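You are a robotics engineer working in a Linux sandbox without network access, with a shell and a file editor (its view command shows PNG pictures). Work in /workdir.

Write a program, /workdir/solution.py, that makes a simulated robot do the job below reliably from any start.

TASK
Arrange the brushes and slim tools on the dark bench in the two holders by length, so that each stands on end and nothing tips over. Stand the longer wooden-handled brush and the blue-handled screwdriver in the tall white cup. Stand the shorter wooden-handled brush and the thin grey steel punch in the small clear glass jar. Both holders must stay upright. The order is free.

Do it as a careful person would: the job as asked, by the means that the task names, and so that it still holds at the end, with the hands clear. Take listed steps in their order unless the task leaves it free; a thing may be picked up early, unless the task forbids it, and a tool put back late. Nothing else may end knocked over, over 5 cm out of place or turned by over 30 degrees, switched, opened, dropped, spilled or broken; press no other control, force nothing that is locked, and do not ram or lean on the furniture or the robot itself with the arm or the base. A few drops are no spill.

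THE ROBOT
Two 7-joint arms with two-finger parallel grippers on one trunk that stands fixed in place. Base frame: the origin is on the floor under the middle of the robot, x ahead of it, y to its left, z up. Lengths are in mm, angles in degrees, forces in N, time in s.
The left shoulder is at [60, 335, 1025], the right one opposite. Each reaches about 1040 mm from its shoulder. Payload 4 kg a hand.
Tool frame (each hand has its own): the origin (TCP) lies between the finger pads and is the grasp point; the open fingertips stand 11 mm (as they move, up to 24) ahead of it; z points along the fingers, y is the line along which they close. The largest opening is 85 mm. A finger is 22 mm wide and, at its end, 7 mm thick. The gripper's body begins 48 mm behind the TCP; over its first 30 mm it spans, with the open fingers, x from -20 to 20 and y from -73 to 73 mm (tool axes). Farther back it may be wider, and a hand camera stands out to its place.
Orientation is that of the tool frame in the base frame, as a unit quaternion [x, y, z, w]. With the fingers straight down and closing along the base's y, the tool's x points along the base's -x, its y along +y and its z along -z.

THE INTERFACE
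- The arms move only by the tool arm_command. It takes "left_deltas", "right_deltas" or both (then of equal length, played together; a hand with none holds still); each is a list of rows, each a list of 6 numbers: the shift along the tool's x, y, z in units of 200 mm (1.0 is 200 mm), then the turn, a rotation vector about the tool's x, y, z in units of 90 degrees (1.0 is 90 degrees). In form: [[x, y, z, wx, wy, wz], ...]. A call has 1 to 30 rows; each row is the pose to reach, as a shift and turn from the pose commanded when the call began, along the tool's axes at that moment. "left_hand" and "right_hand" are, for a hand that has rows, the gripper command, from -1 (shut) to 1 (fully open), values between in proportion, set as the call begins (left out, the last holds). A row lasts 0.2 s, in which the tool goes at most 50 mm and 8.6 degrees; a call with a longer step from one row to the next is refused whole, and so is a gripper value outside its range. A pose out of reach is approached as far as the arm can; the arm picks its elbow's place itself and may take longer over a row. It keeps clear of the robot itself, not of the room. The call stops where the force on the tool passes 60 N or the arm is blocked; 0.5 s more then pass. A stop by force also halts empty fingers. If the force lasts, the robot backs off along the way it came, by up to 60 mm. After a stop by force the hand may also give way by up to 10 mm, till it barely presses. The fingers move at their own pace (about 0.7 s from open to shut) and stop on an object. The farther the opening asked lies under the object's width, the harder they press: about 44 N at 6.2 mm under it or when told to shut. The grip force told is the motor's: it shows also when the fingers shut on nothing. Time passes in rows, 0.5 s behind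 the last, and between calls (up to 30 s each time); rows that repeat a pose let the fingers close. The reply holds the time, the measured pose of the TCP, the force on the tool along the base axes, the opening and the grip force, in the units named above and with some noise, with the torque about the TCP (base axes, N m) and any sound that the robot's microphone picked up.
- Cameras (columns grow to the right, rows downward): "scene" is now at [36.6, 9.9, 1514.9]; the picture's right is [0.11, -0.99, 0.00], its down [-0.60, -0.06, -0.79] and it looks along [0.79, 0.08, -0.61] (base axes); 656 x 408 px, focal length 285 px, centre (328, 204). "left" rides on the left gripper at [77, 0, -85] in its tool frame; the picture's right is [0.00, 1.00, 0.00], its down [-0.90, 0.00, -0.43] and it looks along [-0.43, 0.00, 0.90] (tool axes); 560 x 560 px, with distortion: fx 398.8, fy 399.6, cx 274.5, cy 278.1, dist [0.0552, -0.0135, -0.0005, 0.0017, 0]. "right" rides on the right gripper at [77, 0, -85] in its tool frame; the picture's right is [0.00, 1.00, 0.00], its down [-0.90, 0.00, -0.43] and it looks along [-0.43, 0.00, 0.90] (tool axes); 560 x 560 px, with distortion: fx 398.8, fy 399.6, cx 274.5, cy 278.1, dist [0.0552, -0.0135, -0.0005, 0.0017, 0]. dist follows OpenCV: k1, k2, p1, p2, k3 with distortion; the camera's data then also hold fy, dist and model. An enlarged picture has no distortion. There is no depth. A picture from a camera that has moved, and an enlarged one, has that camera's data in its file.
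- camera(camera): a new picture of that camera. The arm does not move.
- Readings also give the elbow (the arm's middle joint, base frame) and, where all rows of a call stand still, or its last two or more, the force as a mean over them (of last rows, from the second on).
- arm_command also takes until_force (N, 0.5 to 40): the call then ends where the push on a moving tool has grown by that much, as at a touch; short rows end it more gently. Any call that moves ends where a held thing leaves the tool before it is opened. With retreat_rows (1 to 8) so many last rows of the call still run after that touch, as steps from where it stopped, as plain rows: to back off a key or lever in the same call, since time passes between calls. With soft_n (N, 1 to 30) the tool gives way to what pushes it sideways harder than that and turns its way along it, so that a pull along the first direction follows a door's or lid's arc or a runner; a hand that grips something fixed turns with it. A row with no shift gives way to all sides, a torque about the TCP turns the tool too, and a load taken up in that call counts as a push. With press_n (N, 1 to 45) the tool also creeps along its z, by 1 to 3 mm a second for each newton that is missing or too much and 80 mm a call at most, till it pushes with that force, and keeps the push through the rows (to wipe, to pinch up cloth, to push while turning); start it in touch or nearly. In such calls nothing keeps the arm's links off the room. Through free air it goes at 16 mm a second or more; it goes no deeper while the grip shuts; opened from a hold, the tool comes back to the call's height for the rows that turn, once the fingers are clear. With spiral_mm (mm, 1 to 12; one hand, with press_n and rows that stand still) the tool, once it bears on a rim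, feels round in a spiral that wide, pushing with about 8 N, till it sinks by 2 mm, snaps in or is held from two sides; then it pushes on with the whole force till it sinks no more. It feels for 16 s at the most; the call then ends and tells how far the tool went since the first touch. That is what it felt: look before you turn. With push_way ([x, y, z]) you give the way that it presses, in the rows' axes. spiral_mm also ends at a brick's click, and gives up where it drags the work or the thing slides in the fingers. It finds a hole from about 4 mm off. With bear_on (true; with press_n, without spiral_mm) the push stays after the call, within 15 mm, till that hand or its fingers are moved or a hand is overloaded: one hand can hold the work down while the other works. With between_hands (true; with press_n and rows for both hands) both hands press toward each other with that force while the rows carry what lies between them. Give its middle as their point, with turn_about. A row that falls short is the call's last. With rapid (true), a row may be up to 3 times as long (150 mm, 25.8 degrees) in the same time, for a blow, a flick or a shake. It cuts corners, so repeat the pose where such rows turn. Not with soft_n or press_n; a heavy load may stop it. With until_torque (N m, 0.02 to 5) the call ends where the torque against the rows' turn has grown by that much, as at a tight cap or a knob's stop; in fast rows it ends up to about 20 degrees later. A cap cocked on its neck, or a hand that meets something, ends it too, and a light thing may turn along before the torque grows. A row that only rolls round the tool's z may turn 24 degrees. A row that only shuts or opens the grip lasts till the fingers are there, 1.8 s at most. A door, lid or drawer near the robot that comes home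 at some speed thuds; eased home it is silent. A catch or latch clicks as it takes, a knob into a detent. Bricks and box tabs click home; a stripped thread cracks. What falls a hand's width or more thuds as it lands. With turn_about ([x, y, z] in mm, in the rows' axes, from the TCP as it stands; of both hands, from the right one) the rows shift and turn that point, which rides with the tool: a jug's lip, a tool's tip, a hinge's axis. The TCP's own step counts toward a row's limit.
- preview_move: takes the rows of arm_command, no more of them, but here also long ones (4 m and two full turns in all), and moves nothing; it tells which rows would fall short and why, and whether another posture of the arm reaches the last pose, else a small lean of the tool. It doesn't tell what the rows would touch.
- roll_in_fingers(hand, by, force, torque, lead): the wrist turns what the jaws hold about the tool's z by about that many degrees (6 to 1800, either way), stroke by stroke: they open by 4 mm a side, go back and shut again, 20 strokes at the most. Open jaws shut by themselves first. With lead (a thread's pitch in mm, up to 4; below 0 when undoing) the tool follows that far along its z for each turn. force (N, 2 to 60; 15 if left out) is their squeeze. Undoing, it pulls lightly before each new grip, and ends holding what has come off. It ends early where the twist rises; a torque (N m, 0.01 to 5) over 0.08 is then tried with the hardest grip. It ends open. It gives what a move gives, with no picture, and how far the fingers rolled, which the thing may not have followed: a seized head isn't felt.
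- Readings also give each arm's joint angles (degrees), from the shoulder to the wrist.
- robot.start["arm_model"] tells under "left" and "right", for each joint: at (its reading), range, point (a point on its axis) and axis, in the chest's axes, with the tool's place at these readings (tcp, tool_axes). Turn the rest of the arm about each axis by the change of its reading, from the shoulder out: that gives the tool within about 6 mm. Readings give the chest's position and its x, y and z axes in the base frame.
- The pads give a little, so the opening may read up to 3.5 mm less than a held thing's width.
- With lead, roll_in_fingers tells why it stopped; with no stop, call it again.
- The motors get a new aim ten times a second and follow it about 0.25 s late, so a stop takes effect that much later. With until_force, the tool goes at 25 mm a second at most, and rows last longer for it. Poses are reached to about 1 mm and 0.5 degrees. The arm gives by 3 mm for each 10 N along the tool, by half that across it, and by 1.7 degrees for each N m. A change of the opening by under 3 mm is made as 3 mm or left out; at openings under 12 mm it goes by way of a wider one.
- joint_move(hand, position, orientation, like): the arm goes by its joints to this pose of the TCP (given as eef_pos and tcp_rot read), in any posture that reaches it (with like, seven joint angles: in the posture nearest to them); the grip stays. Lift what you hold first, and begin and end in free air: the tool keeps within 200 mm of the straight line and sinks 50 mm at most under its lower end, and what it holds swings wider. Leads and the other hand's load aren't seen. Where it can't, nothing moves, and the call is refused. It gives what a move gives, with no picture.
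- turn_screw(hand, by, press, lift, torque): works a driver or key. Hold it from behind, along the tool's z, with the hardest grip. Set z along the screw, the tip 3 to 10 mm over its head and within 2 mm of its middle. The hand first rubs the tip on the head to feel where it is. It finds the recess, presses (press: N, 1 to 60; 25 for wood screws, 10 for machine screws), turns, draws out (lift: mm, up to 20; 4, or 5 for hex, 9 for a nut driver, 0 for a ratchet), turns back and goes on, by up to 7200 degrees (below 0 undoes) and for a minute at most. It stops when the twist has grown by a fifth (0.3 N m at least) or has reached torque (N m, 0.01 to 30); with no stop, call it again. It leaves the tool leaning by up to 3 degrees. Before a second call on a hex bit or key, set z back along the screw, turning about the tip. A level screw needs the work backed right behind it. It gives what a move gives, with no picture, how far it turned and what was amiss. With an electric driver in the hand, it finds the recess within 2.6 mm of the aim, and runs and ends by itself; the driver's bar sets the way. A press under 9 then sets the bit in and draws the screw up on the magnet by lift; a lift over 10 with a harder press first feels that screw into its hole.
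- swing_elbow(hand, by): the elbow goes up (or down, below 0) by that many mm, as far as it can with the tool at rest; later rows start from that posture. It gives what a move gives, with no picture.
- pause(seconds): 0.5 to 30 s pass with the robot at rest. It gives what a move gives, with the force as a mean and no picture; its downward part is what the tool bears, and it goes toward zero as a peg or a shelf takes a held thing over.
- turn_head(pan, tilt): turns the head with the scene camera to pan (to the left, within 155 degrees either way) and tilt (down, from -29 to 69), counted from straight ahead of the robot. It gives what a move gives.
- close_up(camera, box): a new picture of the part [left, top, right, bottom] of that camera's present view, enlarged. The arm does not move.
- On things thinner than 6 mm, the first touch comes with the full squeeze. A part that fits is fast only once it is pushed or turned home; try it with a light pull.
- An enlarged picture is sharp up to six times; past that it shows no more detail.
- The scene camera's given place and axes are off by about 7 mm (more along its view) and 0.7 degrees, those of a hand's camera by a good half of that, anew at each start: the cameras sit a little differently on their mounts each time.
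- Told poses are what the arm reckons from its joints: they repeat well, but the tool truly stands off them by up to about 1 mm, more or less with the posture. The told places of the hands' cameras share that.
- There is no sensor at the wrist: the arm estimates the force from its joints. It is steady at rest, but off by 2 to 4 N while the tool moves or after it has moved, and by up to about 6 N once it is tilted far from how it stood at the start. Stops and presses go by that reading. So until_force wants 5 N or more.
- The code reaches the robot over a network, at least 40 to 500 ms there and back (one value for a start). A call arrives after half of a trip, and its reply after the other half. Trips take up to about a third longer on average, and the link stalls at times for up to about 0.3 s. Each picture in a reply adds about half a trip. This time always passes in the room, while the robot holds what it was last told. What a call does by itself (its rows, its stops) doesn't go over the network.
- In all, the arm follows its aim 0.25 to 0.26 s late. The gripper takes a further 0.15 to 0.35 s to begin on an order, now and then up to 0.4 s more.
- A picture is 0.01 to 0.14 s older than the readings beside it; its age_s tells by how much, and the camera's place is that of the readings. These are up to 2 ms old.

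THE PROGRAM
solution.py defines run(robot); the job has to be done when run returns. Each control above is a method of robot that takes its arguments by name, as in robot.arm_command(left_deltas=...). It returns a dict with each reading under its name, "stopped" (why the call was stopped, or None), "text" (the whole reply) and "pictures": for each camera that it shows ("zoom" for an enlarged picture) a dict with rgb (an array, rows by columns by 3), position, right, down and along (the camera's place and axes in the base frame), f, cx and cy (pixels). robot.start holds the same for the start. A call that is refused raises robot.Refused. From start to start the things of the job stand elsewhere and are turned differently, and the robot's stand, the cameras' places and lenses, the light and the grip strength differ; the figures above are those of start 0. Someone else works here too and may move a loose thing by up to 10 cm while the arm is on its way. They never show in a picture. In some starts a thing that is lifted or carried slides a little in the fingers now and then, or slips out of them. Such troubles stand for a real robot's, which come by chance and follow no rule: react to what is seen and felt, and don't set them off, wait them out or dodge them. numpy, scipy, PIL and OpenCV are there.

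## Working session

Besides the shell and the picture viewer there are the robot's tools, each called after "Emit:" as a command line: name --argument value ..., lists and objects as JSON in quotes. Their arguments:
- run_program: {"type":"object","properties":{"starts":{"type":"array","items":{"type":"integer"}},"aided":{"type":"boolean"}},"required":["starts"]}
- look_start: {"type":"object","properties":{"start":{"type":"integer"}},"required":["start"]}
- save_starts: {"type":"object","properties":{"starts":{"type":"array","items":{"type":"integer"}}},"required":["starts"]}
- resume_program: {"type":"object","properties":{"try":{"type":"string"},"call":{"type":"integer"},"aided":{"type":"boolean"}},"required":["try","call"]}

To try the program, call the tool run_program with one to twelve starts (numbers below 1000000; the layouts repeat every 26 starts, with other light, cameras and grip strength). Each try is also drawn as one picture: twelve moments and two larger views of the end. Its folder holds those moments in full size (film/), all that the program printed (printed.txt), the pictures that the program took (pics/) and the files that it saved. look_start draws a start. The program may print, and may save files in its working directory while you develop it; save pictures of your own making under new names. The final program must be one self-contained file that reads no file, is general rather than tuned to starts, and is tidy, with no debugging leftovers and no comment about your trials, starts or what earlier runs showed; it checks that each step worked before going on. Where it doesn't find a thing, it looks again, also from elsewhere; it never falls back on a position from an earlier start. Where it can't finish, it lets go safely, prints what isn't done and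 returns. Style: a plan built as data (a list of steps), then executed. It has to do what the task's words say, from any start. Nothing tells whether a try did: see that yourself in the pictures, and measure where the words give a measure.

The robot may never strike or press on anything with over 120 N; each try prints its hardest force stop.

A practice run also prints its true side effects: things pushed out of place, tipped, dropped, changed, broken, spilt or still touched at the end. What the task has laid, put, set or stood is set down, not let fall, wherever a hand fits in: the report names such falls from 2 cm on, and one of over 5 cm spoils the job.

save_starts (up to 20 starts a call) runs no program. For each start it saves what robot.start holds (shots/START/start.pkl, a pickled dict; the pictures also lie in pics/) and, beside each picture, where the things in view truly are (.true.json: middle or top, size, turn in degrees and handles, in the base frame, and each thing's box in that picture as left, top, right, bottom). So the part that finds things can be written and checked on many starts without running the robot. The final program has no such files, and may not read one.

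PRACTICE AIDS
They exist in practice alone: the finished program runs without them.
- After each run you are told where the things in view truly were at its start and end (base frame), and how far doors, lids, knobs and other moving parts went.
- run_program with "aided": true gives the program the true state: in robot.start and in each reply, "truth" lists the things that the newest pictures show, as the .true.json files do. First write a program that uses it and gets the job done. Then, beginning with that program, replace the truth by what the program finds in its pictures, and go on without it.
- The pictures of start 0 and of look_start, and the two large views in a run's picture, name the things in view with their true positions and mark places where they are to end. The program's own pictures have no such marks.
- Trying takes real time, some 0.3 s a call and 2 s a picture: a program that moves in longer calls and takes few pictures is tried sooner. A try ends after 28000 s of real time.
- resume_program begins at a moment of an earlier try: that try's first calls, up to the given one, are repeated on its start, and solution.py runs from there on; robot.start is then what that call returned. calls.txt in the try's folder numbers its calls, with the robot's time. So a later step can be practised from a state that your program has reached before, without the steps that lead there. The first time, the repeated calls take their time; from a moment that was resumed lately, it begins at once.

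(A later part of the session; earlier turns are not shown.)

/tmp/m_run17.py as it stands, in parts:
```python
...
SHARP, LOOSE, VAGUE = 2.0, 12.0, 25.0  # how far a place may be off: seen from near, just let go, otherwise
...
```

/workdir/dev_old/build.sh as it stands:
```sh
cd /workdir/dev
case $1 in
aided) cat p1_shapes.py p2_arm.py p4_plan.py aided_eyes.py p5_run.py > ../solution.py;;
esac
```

```bash
cd /workdir
awk '/slipped/{f=1} f' runs/017_start34/trace.txt | grep -v '^[0-9]* t[0-9.]* \(joint\|arm_c\).*\] $' | head -120 | cut -c1-190
```

```text
!!! insert 'short brush' 'jar': the short brush slipped out of the fingers
== withdraw 
== locate cup
== locate jar
== locate short brush
== search short brush
42 --- camera {'camera': 'left'}
      cup q0.19 [625.8, -55.4, 860.0] ERR[1.8, -0.4] 0.5s
      short brush q0.71 [749.2, -26.2, 868.0] yaw-148 el0 up-0.0 ERR[1.2, -1.2, 1.0] dyaw0.6 tilt90 1.2s
      punch q0.53 [766.3, 224.5, 865.2] yaw-107 el0 up1.0 ERR[1.3, 0.5, 0.2] dyaw0.2 tilt0 0.8s
== fetch short brush jar
!!! fetch 'short brush' 'jar': no grip on the short brush serves to stand it in the jar
== withdraw 
== locate cup
== locate jar
== search jar
49 --- camera {'camera': 'right'}
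      cup q0.62 [624.6, -55.0, 860.0] ERR[0.6, -0.0] 0.6s
      jar q0.61 [753.8, -92.1, 860.0] ERR[-0.2, -0.1] 0.5s
      short brush q0.62 [746.8, -26.0, 868.0] yaw-149 el0 up-0.0 ERR[-1.2, -1.0, 1.0] dyaw0.3 tilt90 0.7s
== locate short brush
== fetch short brush jar
!!! fetch 'short brush' 'jar': no grip on the short brush serves to stand it in the jar
== withdraw 
== locate cup
== locate jar
== search jar
50 --- camera {'camera': 'right'}
      cup q0.64 [624.9, -54.7, 860.0] ERR[0.9, 0.3] 0.7s
      jar q0.63 [753.8, -92.4, 860.0] ERR[-0.2, -0.4] 0.6s
      short brush q0.62 [747.0, -26.4, 868.0] yaw-149 el0 up0.0 ERR[-1.0, -1.4, 1.0] dyaw0.0 tilt90 0.9s
== locate long brush
== search long brush
52 --- camera {'camera': 'right'}
      long brush q0.84 [867.4, -414.9, 875.0] yaw-145 el0 up1.0 ERR[0.4, -0.9, 0.0] dyaw0.1 tilt0 1.3s
== fetch long brush cup
== take Style(hand='right', foot=-1, tilt=35, skew=0, middle=False) cost 0.3
54 --- camera {'camera': 'right'}
      long brush q0.84 [867.4, -414.7, 875.0] yaw-145 el0 up1.0 ERR[0.4, -0.7, 0.0] dyaw0.0 tilt0 1.0s
57 --- camera {'camera': 'right'}
      long brush q0.85 [867.7, -414.4, 875.0] yaw-145 el0 up1.0 ERR[0.7, -0.4, 0.0] dyaw0.0 tilt0 1.3s
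63 --- camera {'camera': 'right'}
      held long brush q0.81 [868.1, -414.8, 1005.9] yaw-145 el-1 up1.0 ERR[1.1, 0.2, 0.9] dyaw0.1 tilt0 foot moved [1.0, -0.1, -1.9] 0.3s
== insert long brush cup
      insertion (np.float64(0.86), np.float64(24.8)) 0.1s
64 t169.0 joint r [781.7, -360.9, 1053.6] q[-12, 45, 1, 46, -25, 70, 15] dq13 w0.0 F[-0.1, -0.6, 1.1] ['stopped (right hand): the held thing left the tool; the commanded pose is now the meas
!!! insert 'long brush' 'cup': the long brush slipped out of the fingers
== withdraw 
== locate cup
== locate jar
== locate long brush
== search long brush
67 --- camera {'camera': 'right'}
      long brush q0.51 [870.2, -336.5, 875.0] yaw-150 el0 up-1.0 1.3s
== fetch long brush cup
== take Style(hand='right', foot=-1, tilt=43, skew=0, middle=False) cost 0.7
69 --- camera {'camera': 'right'}
      long brush q0.63 [865.9, -339.3, 875.0] yaw-150 el0 up1.0 1.0s
72 --- camera {'camera': 'right'}
      long brush q0.55 [876.4, -334.8, 875.0] yaw-149 el0 up1.0 1.5s
74 --- camera {'camera': 'right'}
      long brush q0.49 [870.9, -336.2, 875.0] yaw-150 el0 up-1.0 1.2s
76 --- camera {'camera': 'right'}
      long brush q0.49 [870.8, -336.6, 875.0] yaw-150 el0 up-1.0 1.4s
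81 t207.1 arm_c r [794.5, -380.5, 1018.6] q[-17, 41, -1, 67, -41, 47, 68] rows5 w0.0 F[0.1, -2.3, 1.1] ['stopped in row 5 (right hand): the held thing left the tool; the commanded pose is no
!!! fetch 'long brush' 'cup': the long brush slipped out of the fingers
== withdraw 
== locate cup
== locate jar
== locate long brush
== search long brush
84 --- camera {'camera': 'right'}
      long brush q0.53 [840.5, -331.5, 871.0] yaw-154 el0 up-0.0 ERR[0.5, -0.5, 0.0] dyaw-0.0 tilt90 1.3s
== fetch long brush cup
== take Style(hand='right', foot=-1, tilt=27, skew=0, middle=False) cost 0.7
86 --- camera {'camera': 'right'}
      long brush q0.53 [839.8, -332.2, 871.0] yaw-154 el0 up0.0 ERR[-0.2, -1.2, 0.0] dyaw0.4 tilt90 1.2s
89 --- camera {'camera': 'right'}
      long brush q0.47 [843.0, -330.0, 871.0] yaw-154 el0 up0.0 ERR[3.0, 1.0, 0.0] dyaw-0.2 tilt90 1.4s
!!! fetch 'long brush' 'cup': the long brush is not where it was
== withdraw 
== locate cup
== locate jar
== locate short brush
== fetch short brush jar
!!! fetch 'short brush' 'jar': no grip on the short brush serves to stand it in the jar
== withdraw 
== locate cup
== locate jar
== search jar
93 --- camera {'camera': 'right'}
      cup q0.44 [625.1, -54.8, 860.0] ERR[1.1, 0.2] 0.7s
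      jar q0.62 [754.2, -92.5, 860.0] ERR[0.2, -0.5] 0.7s
      short brush q0.62 [747.7, -26.6, 868.0] yaw-149 el0 up0.0 ERR[-0.3, -1.6, 1.0] dyaw0.1 tilt90 0.9s
      screwdriver q0.67 [632.5, -297.2, 872.1] yaw27 el0 up1.0 ERR[-1.5, -1.2, 0.1] dyaw-0.4 tilt0 1.0s
== locate short brush
== fetch short brush jar
!!! fetch 'short brush' 'jar': no grip on the short brush serves to stand it in the jar
== withdraw 
== locate cup
== locate jar
== search jar
94 --- camera {'camera': 'right'}
      cup q0.44 [625.2, -54.8, 860.0] ERR[1.2, 0.2] 0.5s
      jar q0.61 [754.2, -92.5, 860.0] ERR[0.2, -0.5] 0.6s
      short brush q0.62 [747.7, -26.6, 868.0] yaw-149 el0 up-0.0 ERR[-0.3, -1.6, 1.0] dyaw0.1 tilt90 0.7s
      screwdriver q0.66 [632.6, -297.2, 872.1] yaw27 el0 up1.0 ERR[-1.4, -1.2, 0.1] dyaw-0.4 tilt0 0.8s
== locate short brush
== fetch short brush jar
!!! fetch 'short brush' 'jar': no grip on the short brush serves to stand it in the jar
== withdraw 
== locate cup
== locate jar
== search jar
95 --- camera {'camera': 'right'}
      cup q0.45 [625.1, -54.8, 860.0] ERR[1.1, 0.2] 0.6s
      jar q0.61 [754.1, -92.5, 860.0] ERR[0.1, -0.5] 0.5s
      short brush q0.62 [747.7, -26.5, 868.0] yaw-149 el0 up0.0 ERR[-0.3, -1.5, 1.0] dyaw0.1 tilt90 0.7s
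      screwdriver q0.66 [632.6, -297.2, 872.1] yaw27 el0 up1.0 ERR[-1.4, -1.2, 0.1] dyaw-0.5 tilt0 0.8s
== locate long brush
```

```bash
cd /workdir; grep "camera" runs/017_start34/trace.txt | head -24 | awk '{printf "%s ",$1}'; echo; awk '/ jar q/{print NR": "$0}' runs/012_start4/trace.txt | head -8; grep -E "^(3[0-9]|4[0-9]|5[0-9]) " runs/012_start4/trace.txt | cut -c1-110
```

```text
9 10 11 12 13 14 15 19 28 31 37 42 49 50 52 54 57 63 67 69 72 74 76 84 
17:       jar q0.34 [581.1, 190.0, 860.0] ERR[-3.9, -5.0] 1.0s
29:       jar q0.48 [586.7, 193.5, 860.0] ERR[1.7, -1.5] 0.5s
44:       jar q0.15 [502.8, 316.9, 860.0] ERR[-97.2, 211.9] 0.6s
49:       jar q0.17 [525.0, 267.8, 860.0] ERR[-75.0, 162.8] 0.4s
66:       jar q0.56 [599.9, 104.0, 860.0] ERR[-0.1, -1.0] 0.5s
95:       jar q0.50 [600.3, 102.9, 860.0] ERR[0.3, -2.1] 0.6s
150:       jar q0.17 [484.0, 22.0, 860.0] ERR[-116.0, -83.0] 0.4s
171:       jar q0.42 [600.0, 103.4, 860.0] ERR[0.0, -1.6] 0.6s
30 t69.0 arm_c r [470.7, 271.4, 889.0] q[52, 48, -19, 76, 56, 37, -68] rows3 w12.0 F[-0.3, 1.2, -1.3] 
31 t70.6 arm_c r [470.7, 271.9, 929.9] q[51, 46, -22, 74, 52, 42, -63] rows5 w12.0 F[0.2, 1.2, -2.9] 
32 t72.2 arm_c r [470.7, 271.6, 1018.7] q[50, 42, -26, 65, 46, 53, -53] rows5 w12.0 F[1.1, 0.7, -2.0] 
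33 --- camera {'camera': 'right'}
34 t76.0 joint r [580.0, 187.3, 1051.8] q[43, 44, -12, 46, 16, 66, -89] dq2 w12.0 F[-0.3, 1.7, -1.2] 
35 t78.7 joint r [629.3, 146.4, 1129.4] q[35, 47, -2, 27, -8, 80, -126] dq2 w12.0 F[-1.1, 0.1, -1.0] 
36 t80.0 joint r [629.4, 146.4, 1089.5] q[36, 44, 0, 39, -11, 71, -124] dq1 w12.0 F[-2.0, 0.2, -0.9] 
37 --- camera {'camera': 'right'}
38 t83.5 joint r [630.1, 140.3, 1129.2] q[35, 46, 0, 28, -11, 80, -125] dq1 w12.0 F[-0.3, 0.7, -2.4] 
39 t86.4 joint r [614.9, 43.4, 1132.2] q[8, 49, -14, 38, -41, 90, -95] dq2 w12.0 F[-1.3, -1.9, -3.7] 
40 t87.6 joint r [614.2, 43.6, 1092.5] q[8, 49, -14, 45, -41, 85, -90] dq2 w12.0 F[-1.5, -2.2, -2.5] 
41 --- camera {'camera': 'right'}
42 t89.5 arm_c r [604.3, 87.4, 1091.4] q[12, 50, -14, 44, -41, 82, -92] rows4 w12.0 F[-1.9, -1.0, -3.1] 
43 t92.8 arm_c r [603.9, 86.7, 1045.6] q[11, 51, -14, 51, -42, 77, -87] rows13 w12.0 F[-1.5, -1.9, -3.0] 
44 --- camera {'camera': 'right'}
45 t96.2 arm_c r [603.8, 87.0, 999.0] q[11, 53, -15, 56, -42, 72, -82] rows13 w12.0 F[-1.6, 0.3, -3.1] 
46 t98.7 arm_c r [625.8, 92.9, 994.4] q[13, 63, -13, 33, -41, 88, -97] rows9 w12.0 F[-3.4, -1.5, -2.4] 
47 t101.9 arm_c r [625.4, 93.1, 989.9] q[13, 63, -13, 34, -41, 87, -96] rows28 w12.0 F[-2.1, -1.4, -1.6] ["sto
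48 t103.6 arm_c r [625.4, 93.1, 989.9] q[13, 63, -13, 34, -41, 87, -96] rows3 w22.0 F[-2.1, -1.6, -2.3] 
49 t106.4 arm_c r [646.0, 40.7, 1042.7] q[10, 65, -13, 21, -41, 99, -102] rows11 w22.0 F[-2.5, -1.2, -3.2] 
50 t109.4 joint r [665.3, -366.7, 1093.9] q[-22, 46, -8, 39, -28, 99, -67] dq1 w22.0 F[-1.0, -1.1, -2.5] 
51 t112.1 joint r [426.3, -659.6, 1143.6] q[-53, 26, -2, 56, -15, 99, -33] dq2 w22.0 F[0.7, 0.7, 1.0] 
52 t114.8 joint r [91.0, -688.8, 1177.9] q[-82, 6, 4, 75, 0, 98, 1] dq4 w22.0 F[-0.2, 1.1, -0.3] 
53 t117.1 joint l [336.9, 653.9, 1140.6] q[-49, 10, 1, 78, 0, 85, 1] dq2 w85.1 F[1.5, -0.7, 2.2] 
54 t120.2 joint l [528.9, 443.5, 1106.7] q[-12, 14, 2, 81, 0, 72, 1] dq1 w85.1 F[2.2, -0.9, 1.5] 
55 t122.6 joint l [551.4, 124.5, 1073.6] q[22, 17, -1, 84, 0, 59, 0] dq1 w85.1 F[2.1, 0.9, 0.7] 
56 --- camera {'camera': 'left'}
57 t129.9 joint l [748.0, 370.2, 1024.3] q[-3, 40, 1, 55, -1, 65, 1] dq1 w85.1 F[0.9, -1.0, 1.3] 
58 t131.1 joint l [748.3, 369.5, 983.6] q[-3, 42, 1, 60, -1, 59, 2] dq1 w85.1 F[1.4, 0.0, 1.6] 
59 --- camera {'camera': 'left'}
```

```bash
cd /workdir; ls; ls dev; wc -l dev/p*.py; cat dev/build.sh
```

```text
dev
dev_old
pics
runs
shots
solution.py
start0
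v
aided_eyes.py
base.py
build.sh
ds.py
ends.py
mk.sh
mock.py
mock2.py
p1_shapes.py
p2_arm.py
p35_eyes.py
p3_vision.py
p4_plan.py
p5_run.py
p6_dev.py
sheet.py
t_plan.py
tv.py
why.py
  210 dev/p1_shapes.py
  264 dev/p2_arm.py
  156 dev/p35_eyes.py
  308 dev/p3_vision.py
  261 dev/p4_plan.py
  386 dev/p5_run.py
   76 dev/p6_dev.py
 1661 total
cd /workdir/dev
P="p1_shapes.py p2_arm.py p4_plan.py p3_vision.py p35_eyes.py p5_run.py"
cat $P > /tmp/m.py; cat $P p6_dev.py > /tmp/md.py
case $1 in
dev) cp /tmp/md.py ../solution.py;;
final) cp /tmp/m.py ../solution.py;;
esac
```

```bash
cd /workdir/dev; cat p1_shapes.py p2_arm.py
```

```text
"""Stand two brushes, a screwdriver and a punch on end in a cup and a jar.

Each thing is gripped near one end with the fingers tilted toward its other end (its foot), turned
upright, lowered into its holder until it touches the floor, leant against the rim and let go.
Lengths are in mm, angles in degrees, poses are 4 x 4 matrices in the base frame.
"""
import itertools
from collections import Counter
from copy import copy
from dataclasses import dataclass, field, replace

import cv2
import numpy as np
from scipy.spatial import ConvexHull
from scipy.spatial.transform import Rotation

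BENCH = 860.0
ALONG, ACROSS, UP = np.eye(3)


class Trouble(Exception):
    """A step did not work."""


class Lost(Trouble):
    """A thing is not to be found anywhere; that counts as several setbacks."""
    weight = 4


# ---------------------------------------------------------------- poses

def unit(v):
    v = np.asarray(v, float)
    return v / np.maximum(np.linalg.norm(v, axis=-1, keepdims=True), 1e-9)


def heading(degrees):
    a = np.radians(degrees)
    return np.stack([np.cos(a), np.sin(a), np.zeros_like(a)], -1)


def bearing(v):
    return np.degrees(np.arctan2(v[..., 1], v[..., 0]))


def pose(rotation=None, position=(0, 0, 0)):
    rotation = np.eye(3) if rotation is None else rotation
    position = np.asarray(position, float)
    T = np.zeros(np.broadcast_shapes(rotation.shape[:-2], position.shape[:-1]) + (4, 4))
    T[..., :3, :3], T[..., :3, 3], T[..., 3, 3] = rotation, position, 1.0
    return T


def turn(axis, degrees):
    """Rotation matrices about an axis."""
    vector = unit(axis) * np.radians(np.asarray(degrees, float))[..., None]
    return Rotation.from_rotvec(vector.reshape(-1, 3)).as_matrix().reshape(vector.shape + (3,))


def axes(z, x):
    """The rotation whose z is the given one and whose x is nearest to the given one."""
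    z = unit(z)
    x = unit(x - z * np.sum(z * x, -1, keepdims=True))
    return np.stack([x, np.cross(z, x), np.broadcast_to(z, x.shape)], -1)


def shifted(T, by):
    return pose(T[..., :3, :3], T[..., :3, 3] + by)


def apply(T, points):
    return points @ np.swapaxes(T[..., :3, :3], -1, -2) + T[..., None, :3, 3]


def gap(A, B):
    """Shift and rotation vector from pose A to pose B, along A's axes."""
    D = np.linalg.inv(A) @ B
    return D[:3, 3], Rotation.from_matrix(D[:3, :3]).as_rotvec(degrees=True)


def apart(A, B):
    """How much two poses differ, in mm; a degree counts as 2 mm."""
    shift, spin = gap(A, B)
    return max(np.linalg.norm(shift), 2 * np.linalg.norm(spin))


def lifted(points, height=0.0):
    """Points (x, y) with a height."""
    return np.concatenate([points, np.full_like(points[..., :1], height)], -1)


def between(A, B, count):
    shift, spin = gap(A, B)
    share = np.linspace(0, 1, count)[:, None]
    return A @ pose(Rotation.from_rotvec(share * spin, degrees=True).as_matrix(), share * shift)


# ---------------------------------------------------------------- the things

@dataclass
class Part:
    """A convex piece of a thing that is stretched along the thing's x."""
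    colour: str
    corners: np.ndarray

    def __post_init__(self):
        self.low, self.high = self.corners.min(0), self.corners.max(0)
        self.faces = ConvexHull(self.corners).equations

    def hides(self, eye, points, margin):
        """Whether this piece, grown by the margin, lies between the eye and each point."""
        start = self.faces[:, :3] @ eye + self.faces[:, 3] - margin
        slope = (points - eye) @ self.faces[:, :3].T
        crossing = -start / np.where(slope == 0, 1e-9, slope)
        return np.where(slope < 0, crossing, 0).max(1) < np.where(slope >= 0, crossing, 1).min(1).clip(max=1)


def block(colour, x0, x1, half_width, z0, z1, chamfer=3.0):
    low, high = np.array([x0, -half_width, z0]), np.array([x1, half_width, z1])
    signs = np.array(list(itertools.product((-1, 1), repeat=3)))
    halves = (high - low) / 2 - chamfer * (1 - np.eye(3))
    return Part(colour, (low + high) / 2 + (halves[:, None] * signs).reshape(-1, 3))


def shank(colour, sides, *stations):
    a = np.arange(sides) * 2 * np.pi / sides
    return Part(colour, np.array([(x, r * np.cos(t), r * np.sin(t)) for x, r in stations for t in a]))


@dataclass
class Rod:
    """A slim thing; its frame lies in its middle, with x toward the bristles or the tip."""
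    name: str
    parts: list
    feet: tuple          # the ends (signs along x) on which it may stand
    grip_at: float       # distance of the grip from the other end
    rolls: tuple = (0,)  # the turns about x in which it can lie

    def __post_init__(self):
        self.corners = np.vstack([p.corners for p in self.parts])
        self.length = np.ptp(self.corners[:, 0])
        skin, capsules = [self.corners], []
        for p in self.parts:
            middle, half = (p.low + p.high) / 2, (p.high - p.low) / 2
            rim = p.corners[np.abs(p.corners[:, 0] - middle[0]) < half[0] + 1e-6]
            ring = cv2.convexHull(rim[:, 1:].astype(np.float32))[:, 0]
            for x in np.arange(p.low[0] + 4, p.high[0] - 3, 6.0):
                skin.append(np.column_stack([np.full(len(ring), x), ring]))
            radius = half[2] + 0.7
            along, across = max(half[0] - radius / 2, 0), max(half[1] - half[2], 0)
            for y in {-across, across}:
                capsules.append((middle + [-along, y, 0], middle + [along, y, 0], radius))
        self.skin = np.vstack(skin)
        self.capsules = np.array([c[:2] for c in capsules])
        self.capsule_radii = np.array([c[2] for c in capsules])
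        beads = [(a + (b - a) * s, r) for a, b, r in capsules
                 for s in np.linspace(0, 1, 2 + int(np.linalg.norm(b - a) / 12))]
        self.beads = np.array([[*centre, r] for centre, r in beads])
        body, xs = self.parts[0], np.arange(-self.length / 2 - 15, self.length / 2 + 16, 7.0)
        self.colour, self.width = body.colour, np.ptp(self.corners[:, 1:], axis=0).max()
        self.stations = np.outer(xs, [1, 0, 0]) + [0, 0, (body.low[2] + body.high[2]) / 2]
        painted = np.any([(p.low[0] < xs) & (xs < p.high[0]) for p in self.parts if p.colour == self.colour], 0)
        self.paint = np.where(painted, 1 / painted.sum(), -0.6 / (~painted).sum())

    def resting(self, R, point, height):
        """The pose with this rotation and middle, raised or lowered till its lowest corner is at this height."""
        return pose(R, point * [1, 1, 0] + UP * (height - (R[..., 2, :] @ self.corners.T).min(-1))[..., None])

    def section(self, station):
        """Corners of the pieces that pads at this place along x would meet."""
        return np.vstack([p.corners for p in self.parts if p.low[0] < station + 6 and p.high[0] > station - 6])

    def lying(self, numbers):
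        """Poses on the bench from x, y, yaw and roll."""
        numbers = np.asarray(numbers, float)
        return self.resting(turn(UP, numbers[..., 2]) @ turn(ALONG, numbers[..., 3]), numbers[..., :3], BENCH)


@dataclass
class Holder:
    name: str
    radius: float
    wall: float
    height: float
    floor: float

    def __post_init__(self):
        self.top, self.bore = BENCH + self.height, self.radius - self.wall
        base = self.radius * heading(np.arange(0, 360, 20))
        self.rim = base + UP * self.height
        self.corners = np.vstack([base, self.rim])


SHORT_BRUSH = Rod("short brush", [block("wood", -65, 65, 6, 0, 12), block("dark", 43, 65, 8, -12, 0),
                                  block("wood", -61, -41, 6, -12, 0)], (1, -1), 17, (0, 90, 180, 270))
LONG_BRUSH = Rod("long brush", [block("wood", -100, 100, 11, 1, 15), block("brass", 28, 98, 9, -15, 1),
                                block("wood", -95, -75, 11, -15, 1)], (1, -1), 24, (0, 90, 180, 270))
PUNCH = Rod("punch", [shank("dark", 6, (-70, 5), (-68, 6), (20, 6)), shank("steel", 6, (20, 1.5), (70, 1.5))],
            (1,), 28)
SCREWDRIVER = Rod("screwdriver", [shank("blue", 6, (-90, 7), (-88, 10), (-80, 14), (-70, 14)),
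                                  shank("dark", 6, (-70, 14), (-40, 14)),
                                  shank("blue", 6, (-40, 14), (-20, 14), (-5, 10)),
                                  shank("blue", 6, (-5, 10), (10, 12)),
                                  shank("steel", 6, (10, 3), (90, 3))], (1,), 21)
CUP = Holder("cup", 45.0, 3.2, 150.0, 4.5)
JAR = Holder("jar", 27.0, 2.0, 90.0, 4.2)
RODS = {r.name: r for r in (LONG_BRUSH, SHORT_BRUSH, SCREWDRIVER, PUNCH)}
HOLDERS = {h.name: h for h in (CUP, JAR)}
THINGS = {**HOLDERS, **RODS}
TASKS = ((SHORT_BRUSH, JAR), (PUNCH, JAR), (LONG_BRUSH, CUP), (SCREWDRIVER, CUP))


# ---------------------------------------------------------------- the arms

HANDS = ("left", "right")
SHOULDER = {"left": np.array([60.0, 335.0, 1025.0]), "right": np.array([60.0, -335.0, 1025.0])}
SIGNS = {"left": np.array([-1, 1, 1, 1, 1, 1, 1]), "right": np.array([1, 1, -1, 1, -1, 1, -1])}
LINKS = (420.8, 314.4, 309.5)
JOINT_LOW = np.array([-168, -118, -168, 16, -168, -110, -168])
JOINT_HIGH = np.array([168, 118, 168, 139, 168, 110, 168])
SWIVELS = np.radians(np.arange(-50, 51, 10))
FLANGE = np.diag([-1.0, -1.0, 1.0])
FULL_OPENING = 85.0
PAD_HALF_WIDTH = 11.0


def forward(hand, joints):
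    """Tool pose, elbow and wrist for joint angles."""
    q = joints * SIGNS[hand]
    R, point, points = np.eye(3), SHOULDER[hand], []
    for i in range(7):
        R = R @ turn((0, 1, 0) if i % 2 else UP, q[..., i])
        if i % 2:
            point = point + LINKS[i // 2] * R[..., 2]
            points.append(point)
    return pose(R @ FLANGE, point), points[0], points[1]


def wrapped(degrees):
    return (degrees + 180) % 360 - 180


def zyz(R):
    """Both sets of z-y-z angles of rotations."""
    tilt = np.arccos(np.clip(R[..., 2, 2], -1, 1))
    first = np.degrees(np.stack([np.arctan2(R[..., 1, 2], R[..., 0, 2]), tilt,
                                 np.arctan2(R[..., 2, 1], -R[..., 2, 0])], -1))
    return first, wrapped(first * [1, -1, 1] + [180, 0, 180])


def postures(hand, T):
    """Joint angles for tool poses, by swivel and wrist flip, with their strain (inf: no posture), elbows, wrists."""
    R = T[..., None, :3, :3]
    wrist = T[..., None, :3, 3] - LINKS[2] * R[..., 2]
    span = np.linalg.norm(wrist - SHOULDER[hand], axis=-1, keepdims=True)
    line = (wrist - SHOULDER[hand]) / span
    rise = unit(UP - line * line[..., 2:])
    ahead = (span ** 2 + LINKS[0] ** 2 - LINKS[1] ** 2) / (2 * span)
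    out = np.sqrt(np.maximum(LINKS[0] ** 2 - ahead ** 2, 1.0))
    elbow = SHOULDER[hand] + ahead * line + out * (np.cos(SWIVELS)[:, None] * rise
                                                   + np.sin(SWIVELS)[:, None] * np.cross(line, rise))
    upper, fore = unit(elbow - SHOULDER[hand]), unit(wrist - elbow)
    hinge = unit(np.cross(upper, fore))
    bend = np.degrees(np.arccos(np.clip(np.sum(upper * fore, -1, keepdims=True), -1, 1)))
    one, other = zyz(np.stack([np.cross(hinge, upper), hinge, upper], -1))
    shoulder = np.where(np.abs(one[..., 2:]) <= 90, one, other)
    flips = zyz(np.stack([np.cross(hinge, fore), hinge, fore], -2) @ R @ FLANGE)
    q = np.concatenate([np.concatenate([shoulder, bend, flip], -1) for flip in flips], -2) * SIGNS[hand]
    room = np.minimum(q - JOINT_LOW, JOINT_HIGH - q)
    strain = (np.sum(np.maximum(1 - room / 25, 0) ** 2, -1) + 2 * np.maximum(1 - np.abs(q[..., 5]) / 25, 0)
              + np.tile(SWIVELS, 2) ** 2)
    elbow = np.concatenate([elbow, elbow], -2)
    return q, np.where(room.min(-1) >= 0, strain, np.inf), elbow, np.broadcast_to(wrist, elbow.shape)


def fingertip(opening):
    """How far the fingertips stand ahead of the TCP."""
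    return np.sqrt(57.2 ** 2 - (opening / 2 - 6) ** 2) - 33


def finger_beads(opening):
    """Balls (x, y, z, radius) in the tool frame that cover the fingers."""
    tip, y = fingertip(opening), opening / 2
    pad = [(x, y + 3.5, tip - back, 4.5) for x in (-7, 0, 7) for back in (4, 11, 19, 27, 35)]
    backing = [(0, y + 7, tip - back, 7.5) for back in (13, 23, 33)]
    beads = np.array(pad + backing)
    return np.vstack([beads, beads * [1, -1, 1, 1]])


def body_beads(opening):
    """Balls in the tool frame that cover the rest of the hand, its cameras and the wrist."""
    share = np.linspace(0, 1, 4)[:, None]
    tip, y = fingertip(opening), opening / 2
    outer = (1 - share) * [0, y + 22, tip - 52, 14] + share * [0, 54 + y / 6, -72 - y / 2.5, 14]
    inner = (1 - share) * [0, y + 6, tip - 48, 16] + share * [0, 14, -84, 21]
    side = np.vstack([outer, inner, [(0, 24, -90, 22), (58, 30, -155, 22)]])
    middle = [(0, 0, -68, 20), (80, 0, -101, 22), (55, 0, -116, 10), (58, 0, -155, 22)]
    barrel = [(0, 0, z, 43) for z in range(-128, -250, -28)] + [(0, 0, -275, 52), (0, 0, -310, 55)]
    return np.vstack([side, side * [1, -1, 1, 1], middle, barrel])


def link_beads(hand, elbow, wrist):
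    share = np.linspace(0, 1, 6)[:, None]
    elbow, wrist = elbow[..., None, :], wrist[..., None, :]
    centres = np.concatenate([elbow + share * (wrist - elbow), elbow + 0.6 * share * (SHOULDER[hand] - elbow)], -2)
    return centres, np.full(12, 58.0)


def segment_distance(points, a, b):
    share = np.clip((points - a) @ (b - a) / max((b - a) @ (b - a), 1e-9), 0, 1)
    return np.linalg.norm(points - a - share[..., None] * (b - a), axis=-1)


@dataclass
class Load:
    """What a hand holds: the thing, its pose in the tool frame, the end to go down and where along x it is gripped."""
    rod: Rod
    grip: np.ndarray
    foot: int
    station: float

    def __post_init__(self):
        self.width = np.ptp(self.rod.section(self.station)[:, 1:] @ self.grip[1, 1:3])

    def beads(self):
        return np.column_stack([apply(self.grip, self.rod.beads[:, :3]), self.rod.beads[:, 3]])

    def foot_point(self):
        return apply(self.grip, self.foot * self.rod.length / 2 * ALONG[None])[0]

    def twin(self):
        """What the fingers may hold instead: a brush the other way round, a six-sided tool by its flats."""
        if len(self.rod.feet) == 1:
            return replace(self, grip=self.grip @ pose(turn(ALONG, 30)))
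        half_turn = pose(turn(np.cross(ALONG, self.grip[1, :3]), 180))
        return Load(self.rod, self.grip @ half_turn, -self.foot, -self.station)


SHARP, LOOSE, VAGUE = 2.0, 12.0, 25.0  # how far a place may be off: seen from near, just let go, otherwise


@dataclass
class World:
    """Where things are believed to be."""
    places: dict = field(default_factory=dict)   # name: pose (a holder's frame is the middle of its base)
    doubt: dict = field(default_factory=dict)    # name: how far the place may be off
    inside: dict = field(default_factory=dict)   # name of a rod: name of the holder it stands in
    bench: object = None

    def contents(self, name):
        return [rod for rod, holder in self.inside.items() if holder == name and rod in self.places]

    def is_sharp(self, *names):
        return all(self.doubt.get(name) == SHARP for name in names)

    def put(self, name, T, doubt):
        """Note a thing's place on the bench; what stands in it goes along."""
        for rod in self.contents(name):
            shift = T[:3, 3] - self.places[name][:3, 3]
            self.places[rod] = shifted(self.places[rod], shift)
            if np.linalg.norm(shift) > LOOSE:
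                self.doubt[rod] = LOOSE
        self.places[name], self.doubt[name] = T, doubt
        self.inside.pop(name, None)

    def let_go(self, load, tool, doubt):
        """Note where a load ends when it leaves the fingers: in a holder under its foot, or else on the bench."""
        name, T, foot = load.rod.name, tool @ load.grip, apply(tool, load.foot_point()[None])[0]
        for holder in HOLDERS.values():
            if holder.name in self.places and np.linalg.norm((foot - self.places[holder.name][:3, 3])[:2]) < holder.bore:
                self.put(name, load.rod.resting(T[:3, :3], T[:3, 3], BENCH + holder.floor), doubt)
                self.inside[name] = holder.name
                return
        self.put(name, load.rod.lying([*T[:2, 3], bearing(T[:3, 0]), 0]), doubt)

    def without(self, *names):
        return replace(self, places={n: T for n, T in self.places.items() if n not in names})

    def clearance(self, centres, radii):
        """Least distance of sets of balls (last axis but one) to the things."""
        least = np.full(centres.shape[:-1], 1000.0)
        for name, T in self.places.items():
            if name in HOLDERS:
                h = HOLDERS[name]
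                across = np.linalg.norm(centres[..., :2] - T[:2, 3], axis=-1) - h.radius + h.wall / 2
                distance = np.hypot(across, np.maximum(centres[..., 2] - h.top + h.wall / 2, 0)) - h.wall / 2
            else:
                rod = RODS[name]
                distance = np.min([segment_distance(centres, *apply(T, ends)) - r
                                   for ends, r in zip(rod.capsules, rod.capsule_radii)], 0)
            least = np.minimum(least, distance - self.doubt.get(name, 0))
        return (least - radii).min(-1)

    def room(self, centres, radii):
        """Least distance to the things, the bench top, the wall behind it and the robot's trunk and head."""
        trunk = segment_distance(centres, np.array([-20.0, 0, 800]), np.array([-20.0, 0, 1520])) - 130
        fixed = np.minimum(centres[..., 2] - BENCH, trunk)
        if self.bench:
            fixed = np.minimum(fixed, self.bench.to_wall(centres))
        return np.minimum((fixed - radii).min(-1), self.clearance(centres, radii))


def hand_beads(opening, load=None):
    if load:
        return np.vstack([finger_beads(load.width), body_beads(load.width), load.beads()])
    return np.vstack([finger_beads(opening), body_beads(opening)])


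def crowding(distance, wanted):
    return 2 * np.maximum(1 - distance / wanted, 0) ** 2


def best_posture(hand, poses, world, near=None):
    """The easiest posture that serves a run of close poses: its cost and its joint angles at the first."""
    q, strain, elbow, wrist = postures(hand, np.asarray(poses))
    cost = strain.max(0)
    if not np.isfinite(cost).any():
        return np.inf, None
    if len(q) > 1:
        jump = np.abs(np.diff(q[..., 4:], axis=0)).max((0, 2))
        cost = np.where(jump < 40, cost + jump / 40, np.inf)
    room = world.room(*link_beads(hand, elbow, wrist)).min(0)
    cost = np.where(room > 25, cost + 2 * crowding(room, 110), np.inf)
    if near is not None:
        cost = cost + np.abs(q[0] - near) @ [1, 1, 0.5, 1, 1, 1, 0.5] / 250
    best = int(np.argmin(cost))
    return cost[best], q[0, best]


def arm_room(hand, joints, beads, world):
    """The room that the hand has, and that the links have."""
    T, elbow, wrist = forward(hand, joints)
    return np.stack([world.room(apply(T, beads[:, :3]), beads[:, 3]), world.room(*link_beads(hand, elbow, wrist))], -1)


def route(hand, start, goal, beads, world, margin, widening):
    """Joint angles to pass through, or None; away from its ends, the way has to widen to the margin."""
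    ends = np.array([start, goal])
    at_ends = arm_room(hand, ends, beads, world) - 3
    end_points = forward(hand, ends)[0][:, :3, 3]

    def free(a, b):
        joints = np.linspace(a, b, 3 + int(np.abs(b - a).sum() / 3))
        away = np.linalg.norm(forward(hand, joints)[0][:, None, :3, 3] - end_points, axis=-1)
        needed = np.minimum(margin, (at_ends + widening * away[..., None]).min(1))
        return bool(np.all(arm_room(hand, joints, beads, world) >= needed))

    def raised(joints, height):
        T = forward(hand, joints)[0]
        homeward = unit((SHOULDER[hand] - T[:3, 3]) * [1, 1, 0])
        for back in (0, 0.5, 1):
            q, strain = postures(hand, shifted(T, height * (UP + back * homeward)))[:2]
            change = np.where(np.isfinite(strain), np.abs(q - joints).sum(-1), np.inf)
            if change.min() < 60 + height / 2:
                return q[np.argmin(change)]
        return joints + np.array([0, -1, 0, 0, 0, 0, 0]) * height / 10 * np.cos(np.radians(joints[2]))

    if free(start, goal):
        return [goal]
    heights = (0, 40, 90, 150, 220, 300)
    firsts = {h: q for h in heights if free(start, q := raised(start, h) if h else start)}
    lasts = {h: q for h in heights if free(q := raised(goal, h) if h else goal, goal)}
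    pairs = sorted(itertools.product(firsts, lasts), key=sum)
    for a, b in pairs:
        if free(firsts[a], lasts[b]):
            return [firsts[a]] * (a > 0) + [lasts[b]] * (b > 0) + [goal]
    chance = np.random.default_rng(0)
    for _ in range(150 if pairs else 0):
        a, b = pairs[chance.integers(len(pairs))]
        via = firsts[a] + chance.random(7) * (lasts[b] - firsts[a]) + chance.normal(0, 15, 7)
        via = np.clip(via, JOINT_LOW, JOINT_HIGH)
        if free(firsts[a], via) and free(via, lasts[b]):
            return [firsts[a]] * (a > 0) + [via] + [lasts[b]] * (b > 0) + [goal]
    return None
```

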